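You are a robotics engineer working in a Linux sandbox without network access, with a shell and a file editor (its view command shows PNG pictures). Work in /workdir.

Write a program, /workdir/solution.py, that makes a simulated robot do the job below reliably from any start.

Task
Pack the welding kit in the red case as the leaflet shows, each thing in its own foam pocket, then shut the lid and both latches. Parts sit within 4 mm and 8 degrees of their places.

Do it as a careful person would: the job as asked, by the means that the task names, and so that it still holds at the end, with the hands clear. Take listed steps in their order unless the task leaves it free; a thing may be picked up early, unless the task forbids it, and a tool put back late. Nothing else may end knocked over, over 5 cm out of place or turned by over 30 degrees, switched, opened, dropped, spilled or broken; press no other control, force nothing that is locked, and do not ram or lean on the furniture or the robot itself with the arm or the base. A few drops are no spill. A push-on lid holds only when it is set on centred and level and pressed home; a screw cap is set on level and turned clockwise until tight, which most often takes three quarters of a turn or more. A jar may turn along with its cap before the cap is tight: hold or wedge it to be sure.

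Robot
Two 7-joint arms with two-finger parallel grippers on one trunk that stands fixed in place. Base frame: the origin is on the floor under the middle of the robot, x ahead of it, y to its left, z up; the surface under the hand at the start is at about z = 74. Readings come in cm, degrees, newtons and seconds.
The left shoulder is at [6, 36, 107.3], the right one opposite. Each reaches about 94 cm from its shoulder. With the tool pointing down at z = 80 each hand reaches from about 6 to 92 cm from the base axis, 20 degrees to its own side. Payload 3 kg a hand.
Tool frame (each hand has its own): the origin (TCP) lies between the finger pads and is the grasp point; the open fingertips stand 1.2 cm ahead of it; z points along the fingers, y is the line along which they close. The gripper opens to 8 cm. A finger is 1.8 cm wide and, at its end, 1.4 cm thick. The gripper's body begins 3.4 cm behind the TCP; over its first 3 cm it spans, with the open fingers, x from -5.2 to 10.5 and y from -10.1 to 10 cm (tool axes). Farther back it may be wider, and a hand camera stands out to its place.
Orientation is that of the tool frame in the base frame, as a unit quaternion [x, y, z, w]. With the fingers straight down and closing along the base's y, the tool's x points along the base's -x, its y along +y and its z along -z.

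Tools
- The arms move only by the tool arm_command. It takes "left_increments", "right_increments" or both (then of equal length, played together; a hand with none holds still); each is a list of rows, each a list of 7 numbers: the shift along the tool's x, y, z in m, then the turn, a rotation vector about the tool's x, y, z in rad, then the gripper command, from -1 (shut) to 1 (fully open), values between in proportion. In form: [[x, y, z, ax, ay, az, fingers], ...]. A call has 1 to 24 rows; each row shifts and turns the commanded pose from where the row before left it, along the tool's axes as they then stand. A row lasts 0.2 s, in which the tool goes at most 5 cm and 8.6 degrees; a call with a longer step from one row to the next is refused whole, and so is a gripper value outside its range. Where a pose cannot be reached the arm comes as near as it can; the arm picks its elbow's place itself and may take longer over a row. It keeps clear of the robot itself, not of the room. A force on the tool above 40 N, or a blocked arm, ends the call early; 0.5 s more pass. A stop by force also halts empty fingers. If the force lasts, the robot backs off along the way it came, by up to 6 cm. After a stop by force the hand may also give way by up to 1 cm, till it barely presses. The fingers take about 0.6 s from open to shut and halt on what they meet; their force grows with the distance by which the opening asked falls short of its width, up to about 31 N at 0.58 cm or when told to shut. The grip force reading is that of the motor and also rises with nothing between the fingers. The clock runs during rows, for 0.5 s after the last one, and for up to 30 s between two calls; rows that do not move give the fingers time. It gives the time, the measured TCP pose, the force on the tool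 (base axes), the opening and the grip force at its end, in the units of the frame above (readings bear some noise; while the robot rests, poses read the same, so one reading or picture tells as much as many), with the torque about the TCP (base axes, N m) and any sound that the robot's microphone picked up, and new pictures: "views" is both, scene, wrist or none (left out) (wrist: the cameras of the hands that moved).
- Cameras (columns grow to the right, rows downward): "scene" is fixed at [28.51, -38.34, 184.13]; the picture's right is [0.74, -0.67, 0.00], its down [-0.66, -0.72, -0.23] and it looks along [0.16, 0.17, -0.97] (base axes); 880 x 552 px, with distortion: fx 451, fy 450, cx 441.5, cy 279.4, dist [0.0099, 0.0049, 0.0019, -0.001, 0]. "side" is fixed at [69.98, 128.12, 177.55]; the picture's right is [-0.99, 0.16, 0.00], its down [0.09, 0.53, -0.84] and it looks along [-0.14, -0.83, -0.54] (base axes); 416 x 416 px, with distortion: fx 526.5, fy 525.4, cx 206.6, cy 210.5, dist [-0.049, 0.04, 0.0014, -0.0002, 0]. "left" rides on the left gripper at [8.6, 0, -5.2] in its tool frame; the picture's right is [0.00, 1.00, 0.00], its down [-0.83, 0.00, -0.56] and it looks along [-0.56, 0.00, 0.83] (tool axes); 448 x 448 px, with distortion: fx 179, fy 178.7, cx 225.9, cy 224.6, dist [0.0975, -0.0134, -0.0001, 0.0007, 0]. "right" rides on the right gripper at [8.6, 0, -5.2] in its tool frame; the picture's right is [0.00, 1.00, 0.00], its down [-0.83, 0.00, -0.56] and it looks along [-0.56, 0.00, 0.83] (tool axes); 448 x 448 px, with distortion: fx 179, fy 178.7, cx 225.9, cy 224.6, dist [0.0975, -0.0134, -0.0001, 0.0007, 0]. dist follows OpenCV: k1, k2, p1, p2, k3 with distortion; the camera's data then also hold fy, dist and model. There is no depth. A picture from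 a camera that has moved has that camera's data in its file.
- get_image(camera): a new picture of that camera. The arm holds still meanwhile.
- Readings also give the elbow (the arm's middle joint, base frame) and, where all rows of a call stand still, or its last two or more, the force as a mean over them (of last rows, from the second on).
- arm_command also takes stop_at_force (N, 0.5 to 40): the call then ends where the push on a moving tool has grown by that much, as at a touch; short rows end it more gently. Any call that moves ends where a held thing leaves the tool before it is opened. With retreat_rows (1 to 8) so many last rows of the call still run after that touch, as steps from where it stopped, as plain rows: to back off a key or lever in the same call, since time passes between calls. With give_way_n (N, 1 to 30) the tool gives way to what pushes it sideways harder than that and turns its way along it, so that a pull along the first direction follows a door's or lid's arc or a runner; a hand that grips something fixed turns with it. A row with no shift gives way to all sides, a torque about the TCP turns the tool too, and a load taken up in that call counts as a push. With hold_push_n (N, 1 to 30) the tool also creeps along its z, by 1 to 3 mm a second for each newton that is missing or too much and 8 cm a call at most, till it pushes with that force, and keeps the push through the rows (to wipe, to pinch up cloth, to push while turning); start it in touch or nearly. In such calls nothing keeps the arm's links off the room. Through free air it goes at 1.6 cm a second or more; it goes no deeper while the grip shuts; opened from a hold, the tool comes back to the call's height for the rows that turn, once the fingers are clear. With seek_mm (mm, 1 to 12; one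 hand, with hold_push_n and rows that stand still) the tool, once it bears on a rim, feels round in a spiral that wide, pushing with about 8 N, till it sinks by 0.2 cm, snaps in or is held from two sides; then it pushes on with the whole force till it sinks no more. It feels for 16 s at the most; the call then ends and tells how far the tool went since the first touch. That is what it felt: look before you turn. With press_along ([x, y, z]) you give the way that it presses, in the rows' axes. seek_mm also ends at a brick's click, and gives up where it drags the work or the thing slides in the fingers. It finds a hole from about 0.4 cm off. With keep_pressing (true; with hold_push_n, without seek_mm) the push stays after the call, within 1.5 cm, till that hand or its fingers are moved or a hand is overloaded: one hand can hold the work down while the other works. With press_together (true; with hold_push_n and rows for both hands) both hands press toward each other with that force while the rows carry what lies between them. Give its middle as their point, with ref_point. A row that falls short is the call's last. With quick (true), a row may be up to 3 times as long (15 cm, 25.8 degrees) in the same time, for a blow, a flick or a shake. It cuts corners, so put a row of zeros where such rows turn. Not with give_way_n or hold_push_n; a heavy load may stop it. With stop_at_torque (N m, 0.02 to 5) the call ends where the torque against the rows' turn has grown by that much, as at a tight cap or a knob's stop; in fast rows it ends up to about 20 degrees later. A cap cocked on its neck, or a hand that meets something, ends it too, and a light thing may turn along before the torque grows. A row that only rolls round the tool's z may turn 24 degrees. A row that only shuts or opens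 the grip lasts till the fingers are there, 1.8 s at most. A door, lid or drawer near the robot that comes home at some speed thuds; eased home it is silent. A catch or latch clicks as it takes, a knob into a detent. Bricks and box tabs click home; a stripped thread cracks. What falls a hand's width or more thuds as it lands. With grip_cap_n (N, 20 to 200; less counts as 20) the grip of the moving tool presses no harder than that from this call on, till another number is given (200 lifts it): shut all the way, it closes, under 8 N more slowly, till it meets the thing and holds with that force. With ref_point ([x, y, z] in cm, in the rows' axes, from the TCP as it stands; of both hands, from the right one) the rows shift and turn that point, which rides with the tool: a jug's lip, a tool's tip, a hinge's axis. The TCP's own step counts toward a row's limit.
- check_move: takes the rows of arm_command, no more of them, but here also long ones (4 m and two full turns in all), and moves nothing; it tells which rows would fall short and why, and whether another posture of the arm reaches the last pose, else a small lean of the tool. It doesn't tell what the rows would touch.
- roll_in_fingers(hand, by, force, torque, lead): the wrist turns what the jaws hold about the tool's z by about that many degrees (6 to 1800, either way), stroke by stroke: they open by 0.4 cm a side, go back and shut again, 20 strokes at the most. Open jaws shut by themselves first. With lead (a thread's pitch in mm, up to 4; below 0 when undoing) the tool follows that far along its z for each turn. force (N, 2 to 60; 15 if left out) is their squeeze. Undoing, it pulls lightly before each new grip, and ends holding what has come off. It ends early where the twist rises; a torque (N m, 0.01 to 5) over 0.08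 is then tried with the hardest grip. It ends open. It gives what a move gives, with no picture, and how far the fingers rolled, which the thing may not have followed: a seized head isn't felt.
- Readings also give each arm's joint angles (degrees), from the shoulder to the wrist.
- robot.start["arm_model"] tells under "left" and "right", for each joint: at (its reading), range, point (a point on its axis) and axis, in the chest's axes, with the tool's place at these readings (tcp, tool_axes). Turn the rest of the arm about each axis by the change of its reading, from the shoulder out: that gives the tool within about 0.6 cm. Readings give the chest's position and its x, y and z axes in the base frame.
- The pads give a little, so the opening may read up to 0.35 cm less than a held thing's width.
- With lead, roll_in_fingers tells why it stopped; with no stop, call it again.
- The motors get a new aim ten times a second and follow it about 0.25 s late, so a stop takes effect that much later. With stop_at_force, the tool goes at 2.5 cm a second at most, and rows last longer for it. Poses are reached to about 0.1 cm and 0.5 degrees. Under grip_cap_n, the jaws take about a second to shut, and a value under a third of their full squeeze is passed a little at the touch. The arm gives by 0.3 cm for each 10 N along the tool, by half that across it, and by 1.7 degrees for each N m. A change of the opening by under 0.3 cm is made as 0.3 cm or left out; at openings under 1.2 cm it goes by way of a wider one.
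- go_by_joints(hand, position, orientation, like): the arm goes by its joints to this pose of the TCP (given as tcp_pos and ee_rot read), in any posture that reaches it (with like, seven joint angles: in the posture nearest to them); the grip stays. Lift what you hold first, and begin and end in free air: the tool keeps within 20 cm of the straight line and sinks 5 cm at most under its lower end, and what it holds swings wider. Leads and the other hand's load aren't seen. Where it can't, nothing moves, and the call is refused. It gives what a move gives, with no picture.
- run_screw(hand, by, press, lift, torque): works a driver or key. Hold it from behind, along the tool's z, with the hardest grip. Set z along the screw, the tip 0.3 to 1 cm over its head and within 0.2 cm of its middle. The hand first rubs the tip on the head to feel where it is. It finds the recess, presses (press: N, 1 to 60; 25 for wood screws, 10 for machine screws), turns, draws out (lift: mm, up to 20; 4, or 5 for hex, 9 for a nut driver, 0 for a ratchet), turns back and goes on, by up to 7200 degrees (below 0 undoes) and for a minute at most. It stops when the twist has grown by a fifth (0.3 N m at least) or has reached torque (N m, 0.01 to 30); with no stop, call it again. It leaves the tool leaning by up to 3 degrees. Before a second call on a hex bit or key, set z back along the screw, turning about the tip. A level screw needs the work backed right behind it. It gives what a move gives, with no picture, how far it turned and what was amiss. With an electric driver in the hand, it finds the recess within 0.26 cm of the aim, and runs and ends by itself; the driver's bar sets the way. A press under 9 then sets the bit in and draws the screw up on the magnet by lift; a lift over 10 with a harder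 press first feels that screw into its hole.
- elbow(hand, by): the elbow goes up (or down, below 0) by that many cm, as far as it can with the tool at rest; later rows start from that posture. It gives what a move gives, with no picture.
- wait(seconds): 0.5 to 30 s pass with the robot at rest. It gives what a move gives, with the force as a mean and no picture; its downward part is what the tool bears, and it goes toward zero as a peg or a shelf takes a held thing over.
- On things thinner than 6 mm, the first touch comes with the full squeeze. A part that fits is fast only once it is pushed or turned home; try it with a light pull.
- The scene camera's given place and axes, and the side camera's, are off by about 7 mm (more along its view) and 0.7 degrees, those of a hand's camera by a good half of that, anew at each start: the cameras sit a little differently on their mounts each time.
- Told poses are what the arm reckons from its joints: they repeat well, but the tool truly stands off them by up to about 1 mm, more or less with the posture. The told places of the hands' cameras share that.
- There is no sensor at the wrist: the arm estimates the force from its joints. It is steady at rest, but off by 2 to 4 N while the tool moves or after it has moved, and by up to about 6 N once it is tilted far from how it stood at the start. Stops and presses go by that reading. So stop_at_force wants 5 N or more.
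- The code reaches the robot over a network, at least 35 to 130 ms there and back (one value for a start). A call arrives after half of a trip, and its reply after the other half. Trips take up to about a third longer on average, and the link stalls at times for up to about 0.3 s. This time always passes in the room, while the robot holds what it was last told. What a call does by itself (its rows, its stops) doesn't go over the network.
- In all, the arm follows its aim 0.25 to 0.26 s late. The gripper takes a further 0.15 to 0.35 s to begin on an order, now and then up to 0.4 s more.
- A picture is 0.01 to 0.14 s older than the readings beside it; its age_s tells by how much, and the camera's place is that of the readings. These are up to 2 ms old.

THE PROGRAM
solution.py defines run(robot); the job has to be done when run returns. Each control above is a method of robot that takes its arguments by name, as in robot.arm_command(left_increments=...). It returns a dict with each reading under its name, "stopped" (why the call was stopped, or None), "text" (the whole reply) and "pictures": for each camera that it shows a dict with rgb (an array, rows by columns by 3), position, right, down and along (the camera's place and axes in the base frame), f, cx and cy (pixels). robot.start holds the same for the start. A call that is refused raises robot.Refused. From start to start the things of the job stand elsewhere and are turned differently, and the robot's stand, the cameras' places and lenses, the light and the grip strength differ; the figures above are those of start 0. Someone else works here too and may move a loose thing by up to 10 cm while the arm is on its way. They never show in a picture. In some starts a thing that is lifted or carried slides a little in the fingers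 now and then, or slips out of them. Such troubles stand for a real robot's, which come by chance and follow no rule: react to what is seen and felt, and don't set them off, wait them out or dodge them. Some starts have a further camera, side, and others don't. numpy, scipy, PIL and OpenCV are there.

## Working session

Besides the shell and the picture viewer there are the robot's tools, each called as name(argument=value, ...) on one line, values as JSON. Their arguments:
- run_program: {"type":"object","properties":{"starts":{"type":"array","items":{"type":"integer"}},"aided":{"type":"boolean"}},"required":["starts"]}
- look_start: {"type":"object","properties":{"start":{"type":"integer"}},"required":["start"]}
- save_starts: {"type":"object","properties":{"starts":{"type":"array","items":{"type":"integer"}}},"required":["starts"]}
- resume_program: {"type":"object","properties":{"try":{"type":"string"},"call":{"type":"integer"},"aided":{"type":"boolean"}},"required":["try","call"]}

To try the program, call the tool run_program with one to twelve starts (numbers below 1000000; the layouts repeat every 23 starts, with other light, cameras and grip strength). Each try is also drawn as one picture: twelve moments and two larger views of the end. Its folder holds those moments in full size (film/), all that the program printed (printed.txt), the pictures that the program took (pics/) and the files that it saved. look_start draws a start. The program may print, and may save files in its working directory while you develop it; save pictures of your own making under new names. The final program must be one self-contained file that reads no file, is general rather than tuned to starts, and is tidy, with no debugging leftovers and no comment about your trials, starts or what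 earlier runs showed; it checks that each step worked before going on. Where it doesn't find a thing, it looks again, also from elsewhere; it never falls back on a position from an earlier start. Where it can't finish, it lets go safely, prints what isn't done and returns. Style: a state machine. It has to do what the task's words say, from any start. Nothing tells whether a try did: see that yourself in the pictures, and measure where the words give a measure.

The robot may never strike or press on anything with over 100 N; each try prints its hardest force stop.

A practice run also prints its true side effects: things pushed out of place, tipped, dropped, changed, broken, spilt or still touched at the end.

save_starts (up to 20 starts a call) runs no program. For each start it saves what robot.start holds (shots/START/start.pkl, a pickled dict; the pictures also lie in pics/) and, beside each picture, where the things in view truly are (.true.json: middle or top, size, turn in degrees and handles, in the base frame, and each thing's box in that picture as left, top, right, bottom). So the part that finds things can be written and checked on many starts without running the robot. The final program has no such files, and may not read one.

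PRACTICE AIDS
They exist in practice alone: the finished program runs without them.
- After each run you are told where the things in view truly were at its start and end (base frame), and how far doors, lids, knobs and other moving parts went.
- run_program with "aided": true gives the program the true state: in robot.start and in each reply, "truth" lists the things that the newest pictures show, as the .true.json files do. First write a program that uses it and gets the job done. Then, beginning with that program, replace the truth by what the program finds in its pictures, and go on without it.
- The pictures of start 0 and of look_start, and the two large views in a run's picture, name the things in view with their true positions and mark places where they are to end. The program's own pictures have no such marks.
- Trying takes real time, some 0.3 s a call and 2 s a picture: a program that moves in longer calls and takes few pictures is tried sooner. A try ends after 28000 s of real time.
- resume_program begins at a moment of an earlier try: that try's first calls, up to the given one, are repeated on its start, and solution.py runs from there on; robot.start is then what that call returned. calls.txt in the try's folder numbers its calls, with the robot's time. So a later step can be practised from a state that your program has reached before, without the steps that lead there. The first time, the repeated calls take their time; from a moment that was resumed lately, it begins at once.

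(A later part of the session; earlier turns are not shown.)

```bash
cd /workdir; grep -n "class Grasp" src/f_plan.py; sed -n 1,140p src/f_plan.py
```

```text
10:class Grasp:


# ---------------------------------------------------------------------------- planning

TILTS = (0, -8, 8, -15, 15, -22, 22, -28, 28, -34, 34, -40, 40, 46, 52, 58)
BODY_CORNERS, FINGER_CORNERS = cloud(BODIES["right"], 20), cloud(fingers(0), 20)


@dataclass(eq=False)
class Grasp:
    """The tool's frame in a part's, before the fingers close and after. A plain one is fit for packing."""
    before: np.ndarray
    after: np.ndarray
    width: float
    span: float
    cost: float = 0.0
    lift: float = 0.5
    rise: float = 4.5
    flat: float = 0.0
    plain: bool = True

    def load(self, kind):
        return Load(kind, inverse(self.after), self.width)

    def way(self, pose):
        """The poses by which the tool leaves a part at a pose: up, then back along itself or flatter."""
        at = pose @ self.before
        lifted = shift(z=self.lift) @ at
        return [at, lifted, shift(*(-self.flat * unit(at[:2, 2]))) @ lifted @ shift(z=self.rise / at[2, 2])]


@lru_cache(None)
def tilted_tool(tilt, sink):
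    """A tilted tool with its tips at height 0, centred on their lowest stretch; and how long that is."""
    pad = np.array([(x, 0, z) for x in np.linspace(-0.9, 0.9, 19) for z in np.linspace(-1.2, FINGERTIP, 25)])
    tilted = tool((0, 0, 0)) @ spin(y=tilt)
    x, _, z = carry(tilted, pad).T
    sunk = x[z < z.min() + sink]
    return shift(-(sunk.min() + sunk.max()) / 2, 0, -z.min()) @ tilted, np.ptp(sunk)


def askew(width, sunk, skew):
    """How wide a bar is between pads so long that close askew on it."""
    return (width + sunk * abs(np.sin(np.radians(skew)))) / np.cos(np.radians(skew))


@lru_cache(None)
def grasps(kind):
    """All the ways to take a part of this kind, the best first."""
    result = []
    for grip, tilt in itertools.product(kind.grips, TILTS):
        tilted, sunk = tilted_tool(tilt, min(1.3, kind.height - grip.at[2]))
        variants = ([(0, 0, 0)] + [(skew, 0, 0) for skew in grip.skews] + [(0, lean, 0) for lean in grip.leans]
                    + [(0, 0, offset) for offset in grip.offsets])
        for skew, lean, offset in variants:
            span = askew(grip.width, sunk, skew)
            rise = max(0.0, (span / 2 + 2) * abs(np.sin(np.radians(lean))) + 0.2 - grip.at[2])
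            cost = (0.08 * (abs(tilt) + abs(skew)) + 0.3 * abs(lean) + 6 * abs(offset) + 0.6 * np.hypot(*grip.at[:2])
                    + 3 * max(0.0, grip.at[2] + 1.2 - kind.height))
            for yaw in grip.yaws if span + 0.6 < FULL_OPENING else ():
                before, after = (frame(np.add(grip.at, (0, 0, rise)), (0, 0, yaw + off))
                                 @ frame((offset, 0, 0), (lean, 0, 0)) @ tilted for off in (skew, 0))
                if not skew or distance(kind.solids, carry(before, cloud(fingers(span + 0.6), 0.5))).min() > 0.05:
                    grasp = Grasp(before, after, grip.width, span, cost + 3 * bool(yaw % 15), 1.6 if skew else 0.5,
                                  plain=abs(tilt) <= 28 and not (skew or lean or offset or yaw % 15))
                    result += [grasp] + [replace(grasp, cost=grasp.cost + 1, rise=2.3 - grasp.lift, flat=flat, plain=False)
                                         for flat in (0, 2.5) if tilt >= 15]
    return sorted(result, key=lambda grasp: grasp.cost)


@lru_cache(None)
def presses(kind):
    """All the ways to press on a part of this kind with the shut fingers."""
    result = []
    for top, yaw, tilt in itertools.product(kind.tops, range(0, 360, 15), (0, 15, 28, 40, 46, 52)):
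        pose = frame(np.subtract(top, (0, 0, 0.2)), (0, 0, yaw)) @ tilted_tool(tilt, 0.05)[0]
        result.append(Grasp(pose, pose, 0, 0, 0.08 * tilt + 0.4 * np.hypot(*top[:2]), 0.8, 0.2, tilt / 25, False))
    return result


def rests(load):
    """The ways to set a load down, the best first: a cost, how many regrasps follow, and its direction that is up.

    A bolt that is head down may be let go so far aslant that it tips onto its side.
    """
    kind = load.kind
    stances = [(sway, regrasps, side) for sway in (0, -7, 7, -14, 14, -20, 20) if abs(sway) <= kind.sway
               for side, regrasps in enumerate((0, 1, 1, 2, 2, 2))]
    sways, regrasps, sides = np.transpose(stances + [(-55, 1, -1), (55, 1, -1)] * (kind is BOLT))
    ups = Rotation.from_rotvec(np.outer(sways, (0, 1, 0)), degrees=True).apply(kind.ups[sides] @ load.pose[:3, :3].T)
    lowest = np.minimum((BODY_CORNERS @ ups.T).min(0) - 0.3, (FINGER_CORNERS @ ups.T).min(0))
    clear = (lowest > (carry(load.pose, kind.shell) @ ups.T).min(0) + 0.1) & (ups[:, 2] < -0.47) & (np.abs(ups[:, 1]) < 0.3)
    ways = zip(25 * regrasps + 0.4 * np.abs(sways), regrasps, ups @ load.pose[:3, :3])
    return sorted(itertools.compress(ways, clear), key=lambda way: way[0])


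def tumbled_grasps(kind, pose, most=2, skews=(0,)):
    """The ways to take a part that lies in any way, after which at most so many regrasps stand it up."""
    result = []
    for core in moved(pose, kind.cores):
        shell = core.shell(0.3)
        for (normal, section), sink, skew in itertools.product(core.sections(), (1.2, 0.8, 0.5, 0.3), skews):
            rise, tips = np.degrees(np.arcsin(np.clip(normal[2], -1, 1))), section[:, 2].max() - sink
            middle = section[section[:, 2] > tips].mean(0)
            for lean in {0, int(np.clip(rise, -12, 12))} if abs(rise) < (8 if skew else 20 if core.round else 46) else ():
                square = frame(middle, (0, 0, bearing(normal) - 90)) @ spin(x=lean)
                across = turned(square, (0, 0, skew))
                aligned = frame(middle, turn_between(normal, across[:3, 1])) @ shift(*-middle) @ pose
                if not kind.repeat:
                    by_ends = abs(normal @ pose[:3, 2]) > 0.5
                    aligned = aligned @ spin(z=bearing(aligned[2]) if by_ends else bearing(normal @ pose[:3, :3]) - 90)
                cost = (0.25 * abs(rise - lean) + 0.3 * abs(lean) + 0.15 * abs(skew) + 5 * (1.2 - sink)
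                        + 0.6 * np.linalg.norm(middle - carry(pose, kind.middle)))
                for tilt, offset in [*zip(TILTS, itertools.repeat(0)), *itertools.product((0, -15, 15, 28), (-0.55, 0.55))]:
                    tilted, sunk = tilted_tool(tilt, sink)
                    at = across @ shift(offset, 0, tips - middle[2]) @ tilted
                    span = askew(np.ptp(shell @ square[:3, 1]), sunk, skew)
                    if span + 0.6 < FULL_OPENING and not (skew and offset):
                        result.append(Grasp(inverse(pose) @ at, inverse(aligned) @ at, np.ptp(shell @ normal), span,
                                            cost + 0.08 * abs(tilt) + 6 * abs(offset), 1.8, plain=False))
    rooms = Arm.hand_room("right", np.array([grasp.before for grasp in result]), kind.solids,
                          [grasp.span + 0.6 for grasp in result])
    ways = [(grasp, rests(grasp.load(kind))) for grasp in itertools.compress(result, rooms > 0.05)]
    return sorted((replace(grasp, cost=grasp.cost + rest[0][0]) for grasp, rest in ways if rest and rest[0][1] <= most),
                  key=lambda grasp: grasp.cost)


def grasps_of(part, skews=(0,)):
    return tumbled_grasps(part.kind, part.pose, 2, skews) if part.fallen else grasps(part.kind)


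def plain_grasps(kind):
    return [grasp for grasp in grasps(kind) if grasp.plain]


def held(load):
    """The grasp in which a load is."""
    return Grasp(inverse(load.pose), inverse(load.pose), load.width, load.width)
```

```bash
cd /workdir; grep -B9 -A8 "limit at 40" runs/034_start133/debug.txt | cut -c1-240; echo ======; grep -B9 -A10 "limit at 40" runs/036_start145/debug.txt | cut -c1-240|head -30; echo =====;  grep -B7 -A5 "call323" runs/032_start8/debug.txt | cut -c1-240|head -16; ls runs/039_start197/pics | head -5; cat runs/039_start197/pics/$(ls runs/039_start197/pics | grep json | sed -n 20p)
```

```text
   #141 inspect 0.86 n60 d[0.04 0.13 0.  ] r[-0.  -0.  -0.1] z74.00 t0
[1564s cpu252 call735] PICK key [  8.  -35.9] right yaw-105 slant0 skew0 open2.8 lid105.0 direct 
   #142 hover 0.85 n158 d[-0.   -0.01  0.03] r[ 0.  -0.   0.2] z74.03 t0
   #142 last 0.85 n98 d[ 0. -0.  0.] r[ 0.  -0.   0.1] z74.03 t0
   #143 load 0.77 n51 d[-0.    0.01  0.  ] r[0.1 0.  0.4]
[1583s cpu252 call744] INSERT 
   #144 load 0.36 n51 d[-0.    0.01  0.  ] r[ 0. -0. -0.]
   #144 load 0.51 n50 d[ 0.02 -0.01  0.31] r[ 0.2 -5.2 -1.1]
   #144 case 0.91 n100 d[ 0.07 -0.14  0.05] r[-0.  0. -0.] z76.21 t0
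      call756 arm_command [] stopped in row 10 (right hand): the force on the tool passed its limit at 40 N (the readings are from after the stop); the commanded pose is now the measured one
   down d[ 0.01 -0.01  0.2 ] r[ 0.2 -0.2  0. ] F[-1.4 -1.2  1. ] w1.54 q[ -6.  17.  -0. 156.  -0.   7.  -6.] (True, 0.2)
[1607s cpu252 call758] CHECK 
   #145 check 0.93 n68 d[-0.02 -0.   -0.03] r[ 0.  -0.2  0.1] z75.45 t0
[1608s cpu252 call759] CHOOSE 
[1608s cpu252 call759] REVIEW 
   #148 case 0.51 n1096 d[ 0.01  0.02 -0.03] r[ 0.  -0.   0.1] z76.18 t0
   #148 check 0.78 n320 d[0.11 0.01 0.02] r[ 0.5 -0.4  0.1] z74.60 t1
   #148 check 0.63 n151 d[-0.07 -0.07 -0.05] r[0.1 1.4 0. ] z74.52 t1
======
   #43 inspect 0.87 n62 d[ 0.01 -0.06  0.  ] r[-0. -0.  0.] z73.92 t0
[263s cpu71 call130] CHOOSE 
[263s cpu72 call130] PICK medium nose die [18.8 12.3] left yaw165 slant0 skew0 open3.6 lid12.0  
   #44 hover 0.43 n147 d[-0.    0.    0.02] r[-0. -0.  0.] z73.94 t0
   #44 last 0.11 n85 d[-0.    0.01  0.  ] r[ 0. -0. -0.] z73.94 t0
[269s cpu72 call133] INSPECT medium nose die [18.8 12.3] left yaw165 slant0 skew0 open3.6 lid12.0  
   #45 inspect 0.86 n62 d[-0.02 -0.02  0.  ] r[ 0.  0. -0.] z73.92 t0
[273s cpu73 call136] CHOOSE welder(8,-35,169) woodenblo(-11,39,0) tapemeasu(-13,-30,-141) standfoot(13,27,163) standfoot(10,49,103) coupler(23,31) coupler(-16,42) smallcupd(-6,23) mediumcup(8,38) smallnose(0,42) largenose(4,25) bolt(-16,25)
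[273s cpu74 call136] PICK medium nose die [18.8 12.3] left yaw165 slant0 skew0 open3.6 lid12.0  
      call139 arm_command [] stopped in row 10 (left hand): the force on the tool passed its limit at 40 N (the readings are from after the stop); the commanded pose is now the measured one
PICK: the left arm did not get through (stopped in row 10 (left hand): the force on the tool passed its limit at 40 N (the readings are from after the stop); the commanded pose is now the measured one)
[281s cpu74 call139] RECOVER 
[283s cpu74 call140] CHOOSE welder(8,-35,169) woodenblo(-11,39,0) tapemeasu(-13,-30,-141) standfoot(13,27,163) standfoot(10,49,103) coupler(23,31) coupler(-16,42) smallcupd(-6,23) mediumcup(8,38) smallnose(0,42) largenose(4,25) bolt(-16,25)
[283s cpu75 call140] INSPECT medium nose die [18.8 12.3] left yaw-165 slant0 skew0 open3.6 lid12.0  
   #46 inspect 0.89 n62 d[0.06 0.05 0.  ] r[0. 0. 0.] z73.92 t0
[288s cpu76 call143] CHOOSE welder(8,-35,169) woodenblo(-11,39,0) tapemeasu(-13,-30,-141) standfoot(13,27,163) standfoot(10,49,103) coupler(23,31) coupler(-16,42) smallcupd(-6,23) mediumcup(8,38) smallnose(0,42) largenose(4,25) bolt(-16,25)
[288s cpu77 call143] PICK medium nose die [18.9 12.3] left yaw180 slant0 skew0 open3.6 lid12.0  
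   #47 hover 0.43 n147 d[-0.    0.    0.02] r[-0.  0.  0.] z73.94 t0
   #47 last 0.12 n85 d[ 0.03  0.04 -0.  ] r[-0. -0.  0.] z73.94 t0
[294s cpu77 call146] INSPECT medium nose die [18.9 12.3] left yaw180 slant0 skew0 open3.6 lid12.0  
   #48 inspect 0.94 n87 d[-0.02  0.01  0.01] r[-0. -0. -0.] z73.93 t0
=====
      call313 arm_command [] stopped in row 7 (right hand): the force on the tool changed by as much as was asked; the commanded pose now lies on the row's line, as far along as the tool got
   down d[0.04 0.11 0.72] r[ 0.1  0.2 -0.3] F[-0.5 -1.2  0.3] w1.54 q[  1.  23.   0. 137.   0.  28.   1.] (True, 0.2)
      call316 arm_command [] stopped in row 5 (right hand): the force on the tool changed by as much as was asked; the commanded pose now lies on the row's line, as far along as the tool got
   down d[-0.08  0.1   0.7 ] r[-0.4  0.1  0.3] F[-1.9 -0.6  0. ] w1.54 q[  1.  23.  -0. 138.  -1.  28.   1.] (True, 0.2)
      call319 arm_command [] stopped in row 10 (right hand): the force on the tool changed by as much as was asked; the commanded pose now lies on the row's line, as far along as the tool got
   down d[-0.08 -0.03  0.39] r[ 0.1 -0.4 -0.3] F[-1.9 -0.2  0.7] w1.54 q[  1.  23.   0. 138.   0.  27.   0.] (True, 0.2)
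   down d[-0.07 -0.09  0.3 ] r[ 0.   0.4 -0.3] F[-3.3 -2.4  3. ] w1.54 q[  1.  24.   0. 137.   0.  28.   0.] (False, 0.2)
      call323 arm_command [] stopped in row 2 (right hand): the force on the tool passed its limit at 40 N (the readings are from after the stop); the commanded pose is now the measured one
[578s cpu76 call324] CHECK 
   #54 check 0.73 n73 d[ 0.03 -0.03  0.12] r[-0.8  0.7 -0.1] z75.64 t1
[578s cpu76 call325] CHOOSE 
[578s cpu76 call325] REVIEW 
Not done: shut the lid, close a latch, close a latch
000_left.json
000_left.png
000_right.json
000_right.png
000_scene.json
{"position": [60.5, -62.07, 94.98], "right": [0.0041, 1.0, 0.0016], "down": [0.8265, -0.0043, 0.563], "along": [0.563, -0.001, -0.8265], "f": 179.0, "cx": 225.9, "cy": 224.6, "fy": 178.7, "dist": [0.0975, -0.0134, -0.0001, 0.0007, 0], "model": "radial", "age_s": 0.04}
```

```bash
cd /workdir; sed -n 140,400p src/f_plan.py
```

```text
@dataclass(frozen=True)
class LidHold:
    """An arm holds the lid by a latch's lip, with a tilt that changes from low to open.

    The flap folds as the lid is raised and unfolds as it is lowered, so that it twists less in the fingers.
    """
    arm: Arm
    latch: float
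    tilts: tuple
    low: float
    FOLD, UPRIGHT = 35, 12

    def pose(self, case, angle, fold=0.0):
        at = carry(lid_frame(angle) @ flap_frame(self.latch, fold), (-3.7, 0, -0.7))
        return case @ tool(at) @ spin(y=np.interp(angle, (self.low + 30, LID_OPEN), self.tilts))

    def swing(self, start, end, fold, step=2.5):
        """The lid's angles and the flap's folds on the way from start to end."""
        angles = np.linspace(start, end, int(abs(end - start) / step) + 2)
        return list(zip(angles, np.clip(fold + angles - start, 0, self.FOLD)))

    def unfolding(self, case):
        """The poses through which the shut fingertips stand the open lid's flap upright."""
        hinge = (lid_frame(LID_OPEN) @ flap_frame(self.latch, 0))[:3, 3]
        arc = [carry(spin(y=angle), (-4.4, 0, 0)) - (0, 0, 1) for angle in np.linspace(10, 83, 8)]
        return [case @ tool(hinge + corner) @ spin(y=self.tilts[1]) @ shift(0.9, 0, -FINGERTIP)
                for corner in [(-5.2, 0, 7), (-5.2, 0, 0), *arc, (-3, 0, 7)]]

    @property
    def firm(self):
        return abs(self.arm.width - 3.0) < 0.4


@dataclass
class Pick:
    """A planned pick. With a pull, the shut fingers only press on the part and draw it that far."""
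    arm: Arm
    part: Part
    grasp: Grasp
    opening: float
    hold: LidHold = None
    direct: bool = False
    pull: np.ndarray = None


class Router:
    """Finds the postures through which an arm can swing, as it is now, without touching."""

    LEVERS = np.array([1.1, 1.1, 0.9, 0.8, 0.35, 0.35, 0.18])
    WANTED, LEAST = 0.9, 0.45

    def __init__(self, arm, solids, hazard, chance):
        self.arm, self.solids, self.hazard, self.chance = arm, solids, hazard, chance

    def room(self, angles, enough=1.2):
        arm = self.arm
        return arm.room_in(np.array(angles), self.solids, max(arm.opening, arm.width), arm.load, enough)

    def lengths(self, a, b):
        return np.linalg.norm((a - b) * self.LEVERS, axis=-1)

    def route(self, goal):
        """The stops on the way to the goal, as poses and postures."""
        (end,), (reachable,) = self.arm.postures([goal])
        reachable = reachable and self.room([end])[0] > -0.1
        path = reachable and self.connect(self.arm.angles, end)
        for height in (11, 24) if self.arm.load else (24,):
            if reachable and not path:
                out, back = self.escape(self.arm.angles, height), self.escape(end, height)
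                middle = self.connect(out[-1], back[-1])
                path = middle and self.shorten(out[:-1] + middle + back[-2::-1])
        if not path:
            raise NoWay(f"the {self.arm.side} arm has no clear way")
        legs = [np.abs(b - a).max() / 25 if self.arm.load else self.lengths(a, b) / 45 for a, b in zip(path, path[1:])]
        stops = np.vstack([np.linspace(a, b, 2 + int(count))[1:] for a, b, count in zip(path, path[1:], legs)])
        return list(zip([*self.arm.chain(stops)[2][:-1], goal], stops))

    def clear(self, a, b, rooms, wanted):
        """Whether a leg keeps the wanted room, or near its ends about the rooms that they have."""
        gone = np.linspace(0, self.lengths(a, b), 3 + int(self.lengths(a, b) / 1.2))
        needed = [np.maximum(room - 0.15, np.minimum(0.1, room - 0.15 + 0.1 * way))
                  for room, way in zip(rooms, (gone, gone[::-1]))]
        return (self.room(np.linspace(a, b, len(gone))) >= np.minimum(wanted, np.min(needed, 0))).all()

    def vias(self, ends):
        """Poses above and behind the ends of a way and, for a load, on the level round about."""
        vias = [pose @ shift(z=-back) for pose in ends for back in (7, 15)]
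        vias += [shift(*(-back * unit(pose[:2, 2])), up) @ pose for pose in ends for back, up in ((4, 0), (8, 2), (14, 7))]
        for pose, facing, up, back in itertools.product(ends, ends, (4, 10, 20), (0, 14)):
            vias.append(shift(*(pose[:3, 3] - facing[:3, 3] + (-back, 0, up))) @ facing)
        if self.arm.load:
            start, end = (ends @ self.arm.load.pose)[:, :3, 3]
            spots = plane_points(shift(*end[:2]), *[np.arange(-64, 65, 8)] * 2, max(start[2], end[2])).reshape(-1, 3)
            detours = cdist(spots, [start, end]).sum(1) - np.linalg.norm(end - start)
            for spot in spots[(detours < 22) & (self.hazard(spots) < 2)]:
                vias += [shift(*(spot - start)) @ ends[0], shift(*(spot - end)) @ ends[1]]
        return vias

    def costs(self, nodes):
        """The cost of each leg: its length and, for a load, the harm that a fall on it would do."""
        costs = self.lengths(nodes[:, None], nodes) + 4
        if self.arm.load:
            a, b = np.triu_indices(len(nodes), 1)
            ways = np.linspace(nodes[a], nodes[b], 6).reshape(-1, 7)
            places = (self.arm.chain(ways)[2] @ self.arm.load.pose)[:, :3, 3].reshape(6, -1, 3)
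            harm = self.hazard((places[1:] + places[:-1]) / 2) * np.linalg.norm(np.diff(places, axis=0), axis=-1)
            costs[a, b] = costs[b, a] = costs[a, b] + harm.sum(0)
        return costs

    def connect(self, start, end):
        """The cheapest clear path from one posture to another; legs are checked as they are needed."""
        angles, reachable = self.arm.postures(self.vias(self.arm.chain(np.array([start, end]))[2]))
        nodes = np.vstack([start, end, angles[reachable & (self.room(angles) > 0.5)]])
        rooms, costs, checked = self.room(nodes), self.costs(nodes), set()
        for _ in range(150 + len(nodes)):
            before, path = dijkstra(costs, indices=1, return_predecessors=True)[1], [0]
            if before[0] < 0:
                break
            while path[-1] != 1:
                path.append(before[path[-1]])
            for a, b in set(zip(path, path[1:])) - checked:
                if not self.clear(nodes[a], nodes[b], rooms[[a, b]], self.WANTED):
                    costs[a, b] = costs[b, a] = 0
                    break
                checked.add((a, b))
            else:
                return list(nodes[path])
        return None

    def random_steps(self, angles):
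        """For each posture a short step of the joints that shifts and turns the tool about a few axes."""
        shape = (len(angles), 6)
        twists = self.chance.uniform(-1, 1, shape) * (self.chance.random(shape) < 0.55) * (3.5, 3.5, 3.5, 6, 6, 10)
        return (twists[:, None] @ np.linalg.pinv(self.arm.slopes(angles)[1], 0.02))[:, 0]

    def escape(self, start, height):
        """Short steps from a posture out into the open: through roomy ones, upward, and away from those tried."""
        arm = self.arm
        nodes, parents, rooms, tried = start[None], [0], self.room([start]), np.zeros((0, 7))
        heights, crowding = arm.chain(nodes)[2][:, 2, 3], np.zeros(1)

        def nearness(a, b):
            return np.exp(-(self.lengths(a[:, None], b) / 3) ** 2).sum(1)

        for _ in range(300):
            order = np.argsort(0.12 * crowding - np.minimum(rooms, 1.4) - 0.2 * heights)
            if heights[order[0]] > max(heights[0] + height / 3, BENCH_HEIGHT + height) and rooms[order[0]] > 1.3:
                break
            sources = np.resize(order[:3], 45)
            steps = self.random_steps(nodes[sources])
            ends, halfway = nodes[sources] + steps, nodes[sources] + steps / 2
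            found = self.room(np.vstack([ends, halfway]), 1.4).reshape(2, -1).min(0)
            good = (found > np.minimum(self.LEAST, rooms[sources] - 0.01)) & arm.in_range(ends, 3)
            crowding += nearness(nodes, nodes[order[:3]])
            tried = np.vstack([tried, nodes[order[:3]]])
            if good.any():
                nodes, parents = np.vstack([nodes, ends[good]]), parents + list(sources[good])
                rooms, heights = np.r_[rooms, found[good]], np.r_[heights, arm.chain(ends[good])[2][:, 2, 3]]
                crowding = np.r_[crowding, nearness(ends[good], tried)]
        path = [order[0]]
        while path[-1]:
            path.append(parents[path[-1]])
        return list(nodes[path[::-1]])

    def shorten(self, path):
        """Leaves out the stops that can be cut off with hardly less room."""
        rooms, kept = self.room(path), [0]
        while kept[-1] < len(path) - 1:
            a = kept[-1]
            kept.append(next((b for b in range(len(path) - 1, a + 1, -1) if self.clear(
                path[a], path[b], rooms[[a, b]], min(self.WANTED, rooms[a + 1:b].min() - 0.05))), a + 1))
        return [path[k] for k in kept]


class Planner:
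    """Finds routes, viewpoints, grasps and resting places that the arms can take without touching."""

    PLACE_HOVER = 4.3
    RELEASE = 0.4

    def __init__(self, scene, arms):
        self.scene, self.arms = scene, arms
        self.chance = np.random.default_rng(0)
        self.whim = 0.0

    def other(self, arm):
        return self.arms[arm is self.arms[0]]

    def jitter(self, count):
        """Random costs, so that a step that has failed is planned differently."""
        return self.whim * self.chance.random(count)

    def obstacles(self, arm, hold=None, without=None, lid=LID_OPEN):
        """What is in an arm's way while the other one holds the lid, or is parked with the lid at that angle."""
        other = self.other(arm)
        pose = hold.pose(self.scene.case, hold.low) if hold else other.parking
        return self.scene.fixtures(hold.low if hold else lid) + self.scene.things(without) + other.solids(pose)

    def obstacles_now(self, arm):
        return self.scene.fixtures() + self.scene.things() + self.other(arm).solids()

    def route(self, arm, goal):
        """A way that also stays above any small thing that has not been seen yet."""
        bench, *solids = self.obstacles_now(arm)
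        lowest = arm.hand_room(arm.side, np.array([arm.aim, goal]), [bench], arm.opening, arm.load, 5).min()
        solids.append(bench.moved(shift(z=np.clip(lowest - 1.2, 0, 3.5))))
        return Router(arm, solids, self.scene.hazard, self.chance).route(goal)

    def retreat(self, arm):
        """The roomiest pose a little way up or back from where an arm has stopped."""
        back = -unit(arm.pose[:3, 2] * (1, 1, 0))
        poses = [shift(*(back * far + (0, 0, up))) @ arm.pose for far, up in ((0, 3), (2, 2), (3, 0), (0, 1), (0, 0))]
        return poses[arm.room(poses, self.obstacles_now(arm), arm.width, arm.load).argmax()]

    def viewpoint(self, arms, target, far, hold=None, facing=None, oblique=0.0):
        """An arm and a pose from which its camera sees a point from about so far and so oblique."""
        poses, costs = [], []
        for yaw, tilt, up, scale in itertools.product(range(0, 360, 30), (0, 20, -20), (0, 17, 34), (1, 1.35, 1.8)):
            pose = tool((0, 0, 0), yaw) @ spin(y=tilt)
            way = (pose @ spin(y=up - CAMERA_SLANT))[:3, 2]
            poses.append(shift(*(target - way * far * scale - pose[:3, :3] @ CAMERA_AT)) @ pose)
            costs.append(abs(CAMERA_SLANT - up - tilt - oblique) + 0.6 * abs(tilt) + 0.2 * up + 60 * (scale - 1))
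        best = (np.inf, None, None)
        for arm in arms:
            solids = self.obstacles(arm, hold, lid=self.scene.lid)
            totals = (np.array(costs) + 10 * self.jitter(len(costs)) + 0.3 * np.linalg.norm(target - arm.shoulder)
                      + [0.15 * apart(pose, arm.aim if facing is None else facing)[1] for pose in poses])
            for batch in np.array_split(np.argsort(totals), 9):
                rooms = arm.room([poses[k] for k in batch], solids, FULL_OPENING)
                good = [k for k, room in zip(batch, rooms) if room > 1.2 and poses[k][2, 3] > BENCH_HEIGHT + 6
                        and not hidden(solids, carry(poses[k], CAMERA_AT), target[None] + (0, 0, 1), 0, 0.75).any()]
                if good:
                    best = min(best, (totals[good[0]], arm, poses[good[0]]), key=lambda option: option[0])
                    break
        if best[1] is None:
            raise NoWay("no camera gets a view of that place")
        return best[1:]

    def insertions(self, arm, options, pocket, margin=0.1, without=None):
        """For each grasp: the cost of packing with it, and the part's frame in the pocket's as it is let go."""
        kind = pocket.kind
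        solids = self.obstacles(arm, None, without)
        turns = [spin(z=yaw) for yaw in np.arange(0, 360, kind.repeat or 15)]
        seats = np.array([[self.scene.case @ pocket.pose @ turn @ grasp.after for turn in turns] for grasp in options])
        seats, same = np.unique(np.round(seats.reshape(-1, 4, 4), 6) + 0.0, axis=0, return_inverse=True)
        openings = np.zeros(len(seats))
        openings[same.ravel()] = np.repeat([grasp.width + self.RELEASE for grasp in options], len(turns))
        costs, heights = np.full(len(seats), np.inf), np.zeros(len(seats))
        untried = arm.room(shift(z=kind.depth + self.PLACE_HOVER) @ seats, solids, openings) > margin + 0.4
        for height in np.arange(0, kind.depth - margin - 0.1, 0.1):
            if untried.any():
                rooms = arm.room(shift(z=height) @ seats[untried], solids, openings[untried], enough=0.3)
                costs[untried] = np.where(rooms > margin / 2, 4 * height + 5 * (0.3 - rooms), np.inf)
                heights[untried] = height
                untried &= np.isinf(costs)
        costs += self.jitter(len(seats)) + [0.004 * apart(seat, tool(seat[:3, 3]))[1] for seat in seats]
        return [(costs[row].min(), shift(z=heights[row][costs[row].argmin()]) @ turns[costs[row].argmin()])
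                for row in same.reshape(len(options), -1)]

    def pickups(self, arm, kind, options, pose, solids):
```

```bash
cd /workdir; sed -n 400,625p src/f_plan.py; grep -n "skews" src/b_models.py; cat tmp/snap.py tmp/sub.py tmp/mkresume.py
```

```text
    def pickups(self, arm, kind, options, pose, solids):
        """For each grasp: the cost of taking a part at a pose with it, and how wide to open for that."""
        ways = np.array([grasp.way(pose) for grasp in options])
        ways = np.concatenate([ways, (ways[:, 1:2] + ways[:, 2:]) / 2], 1)
        spans, margins = np.array([(grasp.span, 0.1 if grasp.plain else 0.03) for grasp in options]).T
        costs, openings = np.full(len(ways), np.inf), np.zeros(len(ways))
        free = np.clip(kind.skin.clearance(solids, pose[None], 1)[0] - 0.05, -0.3, 0.2)
        needed = (-np.inf if has_fallen(pose) else free, free, free, free)
        for play in (1.2, 0.6):
            chosen = np.flatnonzero(np.isinf(costs) & (spans + play <= FULL_OPENING))
            least = np.full(len(ways), 0.4)
            for stage, extra in enumerate((0, 0, 0.5, 0)):
                rooms = arm.room(ways[chosen, stage], solids, spans[chosen] + play, enough=0.4 + extra)
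                carried = ways[chosen, stage] @ np.reshape([inverse(options[k].after) for k in chosen], (-1, 4, 4))
                least[chosen] = np.minimum(least[chosen], rooms - extra)
                chosen = chosen[(rooms > margins[chosen]) & (kind.skin.clearance(solids, carried, 0.3) > needed[stage])]
            costs[chosen] = [options[k].cost + 8 * (0.4 - least[k]) + 2 * (1.2 - play) for k in chosen]
            openings[chosen] = spans[chosen] + play
        for k in np.flatnonzero(np.isfinite(costs)):
            at = ways[k, 0]
            costs[k] += 0.004 * apart(at, tool(at[:3, 3]))[1] + 0.04 * np.linalg.norm(at[:3, 3] - arm.shoulder)
        return costs + self.jitter(len(ways)), openings

    def picks(self, part, options, holds, pose=None):
        """The ways to take a part with these grasps while the lid is held so, each with its cost."""
        result = []
        for hold in filter(None, holds) if self.scene.behind_lid(part) else holds:
            for arm in [self.other(hold.arm)] if hold else self.arms:
                solids, enough = self.obstacles(arm, hold, part), len(result) + 30
                for batch in (options[first:first + 800] for first in range(0, len(options), 800)):
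                    if len(result) < enough:
                        costs, openings = self.pickups(arm, part.kind, batch, part.pose if pose is None else pose, solids)
                        result += [(costs[k], Pick(arm, part, batch[k], openings[k], hold))
                                   for k in np.flatnonzero(np.isfinite(costs))]
        return sorted(result, key=lambda way: way[0])

    def direct_pick(self, part, pocket):
        """The best pick after which the part can go straight into its pocket."""
        ways, totals = self.picks(part, plain_grasps(part.kind), [None]), []
        for arm in self.arms:
            own = [(cost, pick) for cost, pick in ways if pick.arm is arm]
            if own:
                packings = self.insertions(arm, [pick.grasp for _, pick in own], pocket)
                totals += [(cost + more, pick) for (cost, pick), (more, _) in zip(own, packings) if np.isfinite(more)]
        return replace(min(totals, key=lambda way: way[0])[1], direct=True) if totals else None

    def holds(self, hold):
        """The lid as it is now, left open, and held by any other arm."""
        others = [other for other in self.lid_holds() if not hold or other.arm is not hold.arm]
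        return [hold] + [None] * bool(hold) + others

    def staged_pick(self, part, holds, skews=(0,)):
        """The best pick after which the part can be set down where it is easy to take."""
        ways = self.picks(part, grasps_of(part, skews), holds)
        ways.sort(key=lambda way: way[0] + 3 * (way[1].hold is not holds[0]))
        for _, pick in ways[:3] + ways[3::len(ways) // 4 + 1]:
            if self.resting_place(pick.arm, pick.grasp.load(part.kind), part.pose, pick.hold, part) is not None:
                return pick
        return None

    def pull(self, part, holds):
        """The shortest way to draw a part along the bench to where it can be picked."""
        kind = part.kind
        starts = self.picks(part, presses(kind), holds) if kind.tops else []
        options = list({pick.grasp: None for _, pick in starts})
        around = self.scene.fixtures(LID_OPEN)[1:] + self.scene.things(part)
        for length in (4, 7, 10) if starts else ():
            ways = []
            for yaw in kind.pulls:
                step = (part.pose @ spin(z=yaw))[:3, 0] * length
                poses = np.array([shift(*step * share) @ part.pose for share in np.linspace(0, 1, length + 1)])
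                rooms = kind.skin.clearance(around, poses, 0.5)
                if rooms.min() > rooms[0] - 0.1 and self.scene.on_bench(poses[-1]):
                    ends = {(pick.arm, pick.hold, pick.grasp): cost
                            for cost, pick in self.picks(part, options, holds, poses[-1])}
                    drags = [(cost + ends[pick.arm, pick.hold, pick.grasp], pick) for cost, pick in starts
                             if (pick.arm, pick.hold, pick.grasp) in ends]
                    after = drags and self.picks(part, grasps(kind), holds, poses[-1])
                    if len(after) > 3:
                        cost, pick = min(drags, key=lambda way: way[0])
                        ways.append((cost + 2 * after[3][0], replace(pick, opening=0, pull=step)))
            if ways:
                return min(ways, key=lambda way: way[0])[1]
        return None

    def pick(self, part, pocket, hold=None):
        """The best way to get a part: straight into its pocket, else by a resting place, else by a pull."""
        if part.fallen:
            return self.staged_pick(part, self.holds(hold)) or self.staged_pick(part, self.holds(hold), (-35, -20, 20, 35))
        return (self.direct_pick(part, pocket) or self.staged_pick(part, self.holds(hold))
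                or self.pull(part, self.holds(hold)))

    def fetch(self, hold):
        """While the lid is held low: a pick of any part that cannot be taken with the lid open."""
        parts = [part for part in self.scene.loose if part.kind.grips and not part.staged
                 and carry(inverse(self.scene.case), part.pose[:3, 3])[0] > HINGE[0]]
        parts.sort(key=lambda part: (not part.views, KIT.index(part.kind)))
        return next(filter(None, (self.staged_pick(part, [hold]) for part in parts
                                  if not self.picks(part, grasps_of(part), [None]))), None)

    def clear_up(self, part, hold):
        """A pick that takes a near neighbour of a part away."""
        gaps = {other: distance(other.solids, carry(part.pose, part.kind.shell)).min()
                for other in self.scene.loose if other is not part and other.kind.grips}
        near = sorted((other for other in gaps if gaps[other] < 5), key=gaps.get)
        return next(filter(None, (self.staged_pick(other, self.holds(hold)) for other in near)), None)

    def spots(self, arm, load, up, near, hold=None, without=None):
        """Frames on the bench in which the load can be let go with its direction up turned up, the best first."""
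        scene, kind = self.scene, load.kind
        spots = plane_points(scene.bench, np.arange(-18, 25, 2.0), np.arange(-42, 48, 2.0), -FOAM_HEIGHT).reshape(-1, 3)
        things = scene.fixtures(LID_OPEN)[1:] + scene.things(without)
        spots = spots[distance(things, spots + (0, 0, 1.5)) > 3]
        turns = np.array([spin(z=yaw) @ kind.laid(np.eye(4), up) for yaw in range(0, 360, 15 if kind.repeat else 45)])
        poses = (np.array([shift(x, y) for x, y, _ in spots]).reshape(-1, 1, 4, 4) @ turns).reshape(-1, 4, 4)
        bounds = moved(scene.bench, [box(-40, -20.6, -60, 150, -5, 5), box(10, 48, -27, 27, -5, 5),
                                     box(-40, 48, 46, 90, -5, 5)])
        rooms = Skin(cloud(kind.solids, 1.5), 3).clearance(things + bounds, poses, 4 if up[2] > 0.99 else 7)
        costs = (0.04 * np.linalg.norm((poses - near)[:, :3, 3], axis=1) - rooms + self.jitter(len(poses))
                 + 0.2 * np.maximum(carry(inverse(scene.bench), poses[:, :3, 3])[:, 0] - 13, 0))
        poses = poses[[k for k in np.argsort(costs) if rooms[k] > 1.0]]
        solids = self.obstacles(arm, hold, without)
        for first in range(0, len(poses), 200):
            batch = poses[first:first + 200]
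            batch = batch[arm.room(batch @ inverse(load.pose), solids, load.width + 1.2) > 0.1]
            yield from (pose for pose in batch[::len(batch) // 5 + 1]
                        if np.isfinite(self.pickups(arm, kind, [held(load)], pose, solids)[0][0]))

    def resting_place(self, arm, load, near, hold=None, without=None):
        """A frame in which the load can be let go, to be packed from there or else turned further upright."""
        kind, later = load.kind, self.scene.fixtures(LID_OPEN) + self.scene.things(without)
        for _, regrasps, up in rests(load)[:1]:
            if regrasps:
                next_grasps = dict.fromkeys(self.arms, tumbled_grasps(
                    kind, kind.settled(kind.laid(np.eye(4), up)), regrasps - 1)[:100])
            else:
                pocket = next(pocket for pocket in self.scene.empty_pockets() if pocket.kind is kind)
                options = plain_grasps(kind)
                packings = {hand: self.insertions(hand, options, pocket, 0.12, without) for hand in self.arms}
                next_grasps = {hand: [grasp for grasp, (cost, _) in zip(options, packings[hand]) if np.isfinite(cost)]
                               for hand in self.arms}
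            for pose in self.spots(arm, load, up, near, hold, without):
                if any(np.isfinite(self.pickups(hand, kind, choice, kind.settled(pose), later)[0]).sum() > 1
                       for hand, choice in next_grasps.items() if choice):
                    return pose
        return None

    def any_place(self, arm):
        """A frame in which an arm can let go of its load, whatever is to follow."""
        for _, _, up in rests(arm.load):
            for pose in self.spots(arm, arm.load, up, arm.pose):
                return pose
        raise NoWay(f"there is no place to set the {arm.load.kind.name} down")

    def lid_holds(self, lows=(12, 20, 30)):
        """For each arm that can, its best way of taking the lid down to one of these angles."""
        scene, holds = self.scene, []
        for arm in self.arms:
            choices = itertools.product(lows, LATCHES, (0, -15, 15, 30), (-10, -25, -40, -55))
            others = scene.things() + self.other(arm).solids(self.other(arm).parking)
            for low, latch, *tilts in sorted(choices, key=lambda c: (
                    2 * c[0] - 1.5 * c[1] * np.sign(arm.shoulder[1]) + 0.4 * abs(c[2]) + 0.2 * abs(c[3]))):
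                hold = LidHold(arm, latch, tuple(tilts), low)
                stages = hold.swing(LID_OPEN, low, 0, 25) + hold.swing(low, LID_OPEN, 0, 25)[1:]
                poses = [hold.pose(scene.case, *stage) for stage in stages]
                around = [poses[end] @ shift(z=-4) for end in (0, -1)] + (hold.unfolding(scene.case) if low else [])
                if arm.postures(poses + around)[1].all() and all(
                        arm.room(pose, scene.fixtures(angle, []) + others, 5)[0] > 0.3
                        for pose, (angle, _) in zip(poses, stages)):
                    holds.append(hold)
                    break
        return holds

    def shutting_hold(self):
        holds = self.lid_holds((0,))
        if not holds:
            raise NoWay("no arm can take the lid all the way down")
        return holds[int(self.whim) % len(holds)]

    def touch(self, pocket):
        """An arm, a pose and an opening with which the fingertips rest on top of a packed part, if there are any."""
        kind, seat = pocket.kind, level(self.scene.case, FOAM_TOP) @ self.scene.packed[pocket]
        grip = kind.grips[0]
        top, opening = kind.tops[0] if kind.tops else (0, 0, kind.height), max(0.0, grip.width - 2)
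        poses = np.array([seat @ frame(top, (0, 0, yaw)) @ tilted_tool(tilt, 0.05)[0]
                          for tilt in TILTS[:9] for yaw in grip.yaws])
        ways = []
        for arm in self.arms:
            solids = self.obstacles(arm, None, pocket)
            good = np.all([arm.room(shift(z=up) @ poses, solids, opening) > 0.05 for up in (0, 4)], axis=0)
            ways += [(slant(pose) + 0.1 * apart(pose, arm.aim)[0], arm, pose) for pose in poses[good]]
        return (*min(ways, key=lambda way: way[0])[1:], opening) if ways else None

    def latch_push(self, latch):
        """An arm and the poses through which its shut fingertips fold a latch down.

        The fingers lean back as they must. Near its shoulder an arm also leans them aside and bends its elbow fully.
        """
        corners = np.array([(x, y, FINGERTIP) for x in (-0.9, 0.9) for y in (-1.4, 1.4)])
        angles, leans = np.array([-50, *range(-10, 91, 10)]), np.array([-15, -9, -4, 3, 10, 18, 26, 34])

        def pose(angle, hand):
            tips = carry(hand, corners)
            lead = tips @ (1, 0, -1)
            point = np.add((-12.9, latch, 3.1), carry(spin(y=-angle), (-2.8, 0, 0.15)))
            return self.scene.case @ shift(*(point - tips[lead > lead.max() - 0.1].mean(0))) @ hand

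        for aside, excess in ((0, 0), (14, 0), (21, 0), (27, 0), (27, 2.5), (27, 4), (21, 6)):
            ways = []
            for arm, yaw, side in itertools.product(self.arms, (0, 180, -15, 15, 165, 195), {aside, -aside}):
                hand = tool((0, 0, 0), yaw, (side, 0, 0))
                poses = np.array([pose(angle, spin(y=lean) @ hand) for angle in angles for lean in leans])
                solids = self.scene.fixtures(0, []) + self.other(arm).solids(self.other(arm).parking)
                postures, good = arm.postures(poses, excess * (np.arange(len(poses)) >= len(leans))[:, None])
                good = (good & (arm.room_in(postures, solids, 0) > 0.05)).reshape(-1, len(leans))
                good &= leans < 87 - angles[:, None]
                chosen = good.argmax(1) + len(leans) * np.arange(len(angles))
                if good.any(1).all() and np.abs(np.diff(postures[chosen], axis=0)).max() < 45:
                    cost = leans[good.argmax(1)].max() + abs((yaw + 90) % 180 - 90) + 0.01 * yaw + 9 * self.jitter(1)[0]
                    ways.append((cost, arm, list(poses[chosen])))
            if ways:
                return min(ways, key=lambda way: way[0])[1:]
        raise NoWay("no arm reaches the latch")
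119:    skews: tuple = ()
from why import *
KINDS={k.name:k for k in S.KIT+[S.BLOCK]}
def restore(run,d,s,junk=True):
    k=int(run.split('start')[1])%23; r=R(); r.start=pickle.load(open(f'/workdir/shots/{k}/start.pkl','rb')); arms=[S.Arm(r,'right'),S.Arm(r,'left')]
    sc=S.Scene(s['case']); sc.bench=s['bench']; sc.lid=s['lid']; sc.folds=dict(s['folds'])
    sc.loose=[S.Part(KINDS[n],p,staged=st) for n,p,st in s['loose'] if n in KINDS]
    if junk: sc.loose+=[S.Part(S.Kind('junk',[S.disc(2,0,4)],[],[]),p) for n,p,st in s['loose'] if n=='junk']
    sc.packed={S.POCKETS[i]:p for i,p in s['packed'].items()}
    for a,(p,q,w) in zip(arms,s['arms']): a.pose=a.aim=p; a.angles=q; a.width=a.opening=w
    arms[0].make_way(s['bench'][1,3])
    return sc,arms,S.Planner(sc,arms)
def snaps(run):
    d=pickle.load(open(f'/workdir/runs/{run}/log.pkl','rb')); return d,d['snaps']
def contacts(arm,solids,case,n=3):
    m,r=arm.links(arm.angles[None]); res=[]
    for s in solids:
        dd=s.distance(m[0])-r; res.append((dd.min(),f'link{dd.argmin()}',s))
        for nm,b in zip(('fing','palm','cam','wrist'),(S.fingers(arm.width),S.PALM,S.CAMERA_BODY,S.BODIES[arm.side][-3:])): res.append((s.distance(S.carry(arm.pose,S.cloud(b,.7))).min(),nm,s))
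    return ' | '.join(f"{d:.1f} {nm}/{S.carry(S.inverse(case),s.pose[:3,3]).round().astype(int)}" for d,nm,s in sorted(res,key=lambda x:x[0])[:n])
def sub(f,a,b,n=1):
    f='/workdir/'+f; s=open(f).read(); assert s.count(a)>=1,(f,a); open(f,'w').write(s.replace(a,b) if n==0 else s.replace(a,b,n))
def between(f,a,b,new):
    f='/workdir/'+f; s=open(f).read(); i=s.index(a); j=s.index(b,i) if b else len(s); open(f,'w').write(s[:i]+new+s[j:])
import sys,pickle,base64,zlib,numpy as np
run,call=sys.argv[1],int(sys.argv[2])
d=pickle.load(open(f'/workdir/runs/{run}/log.pkl','rb'))
s=[s for s in d['snaps'] if s['state']=='CHOOSE' and s['call']==call][-1]
st=pickle.load(open(f"/workdir/shots/{int(run.split('start')[1])%23}/start.pkl",'rb'))
for p in st['pictures'].values(): p.pop('rgb')
def plain(x):
    if isinstance(x,np.ndarray): return x.tolist()
    if isinstance(x,np.generic): return x.item()
    if isinstance(x,dict): return {k:plain(v) for k,v in x.items()}
    if isinstance(x,(list,tuple)): return [plain(v) for v in x]
    return x
data=plain(dict(s=s,start=st,mounts=d['mounts'],cameras=d['cameras']))
open('/workdir/dev/resume.py','w').write(f'''

DATA = {data!r}
def run(robot):
    c = Counting(robot); real = robot.start; c.start = DATA['start']; s = DATA['s']; A = np.array
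    job = Job(c); JOB[:] = [job]
    for a in job.arms:
        a.read(real); a.aim = a.pose; a.opening = min(a.width, 8); a.mount = A(DATA['mounts'][a.side]); a.camera = A(DATA['cameras'][a.side])
    sc = job.scene = Scene(A(s['case'])); sc.bench = A(s['bench']); sc.lid = s['lid']; sc.folds = dict(s['folds'])
    K = {{k.name: k for k in KIT + [BLOCK]}}
    sc.loose = [Part(K[n], A(p), staged=st) for n, p, st in s['loose']]
    sc.packed = {{POCKETS[i]: A(p) for i, p in s['packed'].items()}}
    job.planner = Planner(sc, job.arms); job.arms[0].make_way(sc.bench[1, 3]); job.resume = State.CHOOSE
    job.find_case = lambda: State.CHOOSE
    try: job.run()
    finally:
        LOG.update(case=sc.bench, mounts={{a.side: a.mount for a in job.arms}}, cameras={{a.side: a.camera for a in job.arms}})
        pickle.dump(LOG, open('log.pkl', 'wb'))
''')
```

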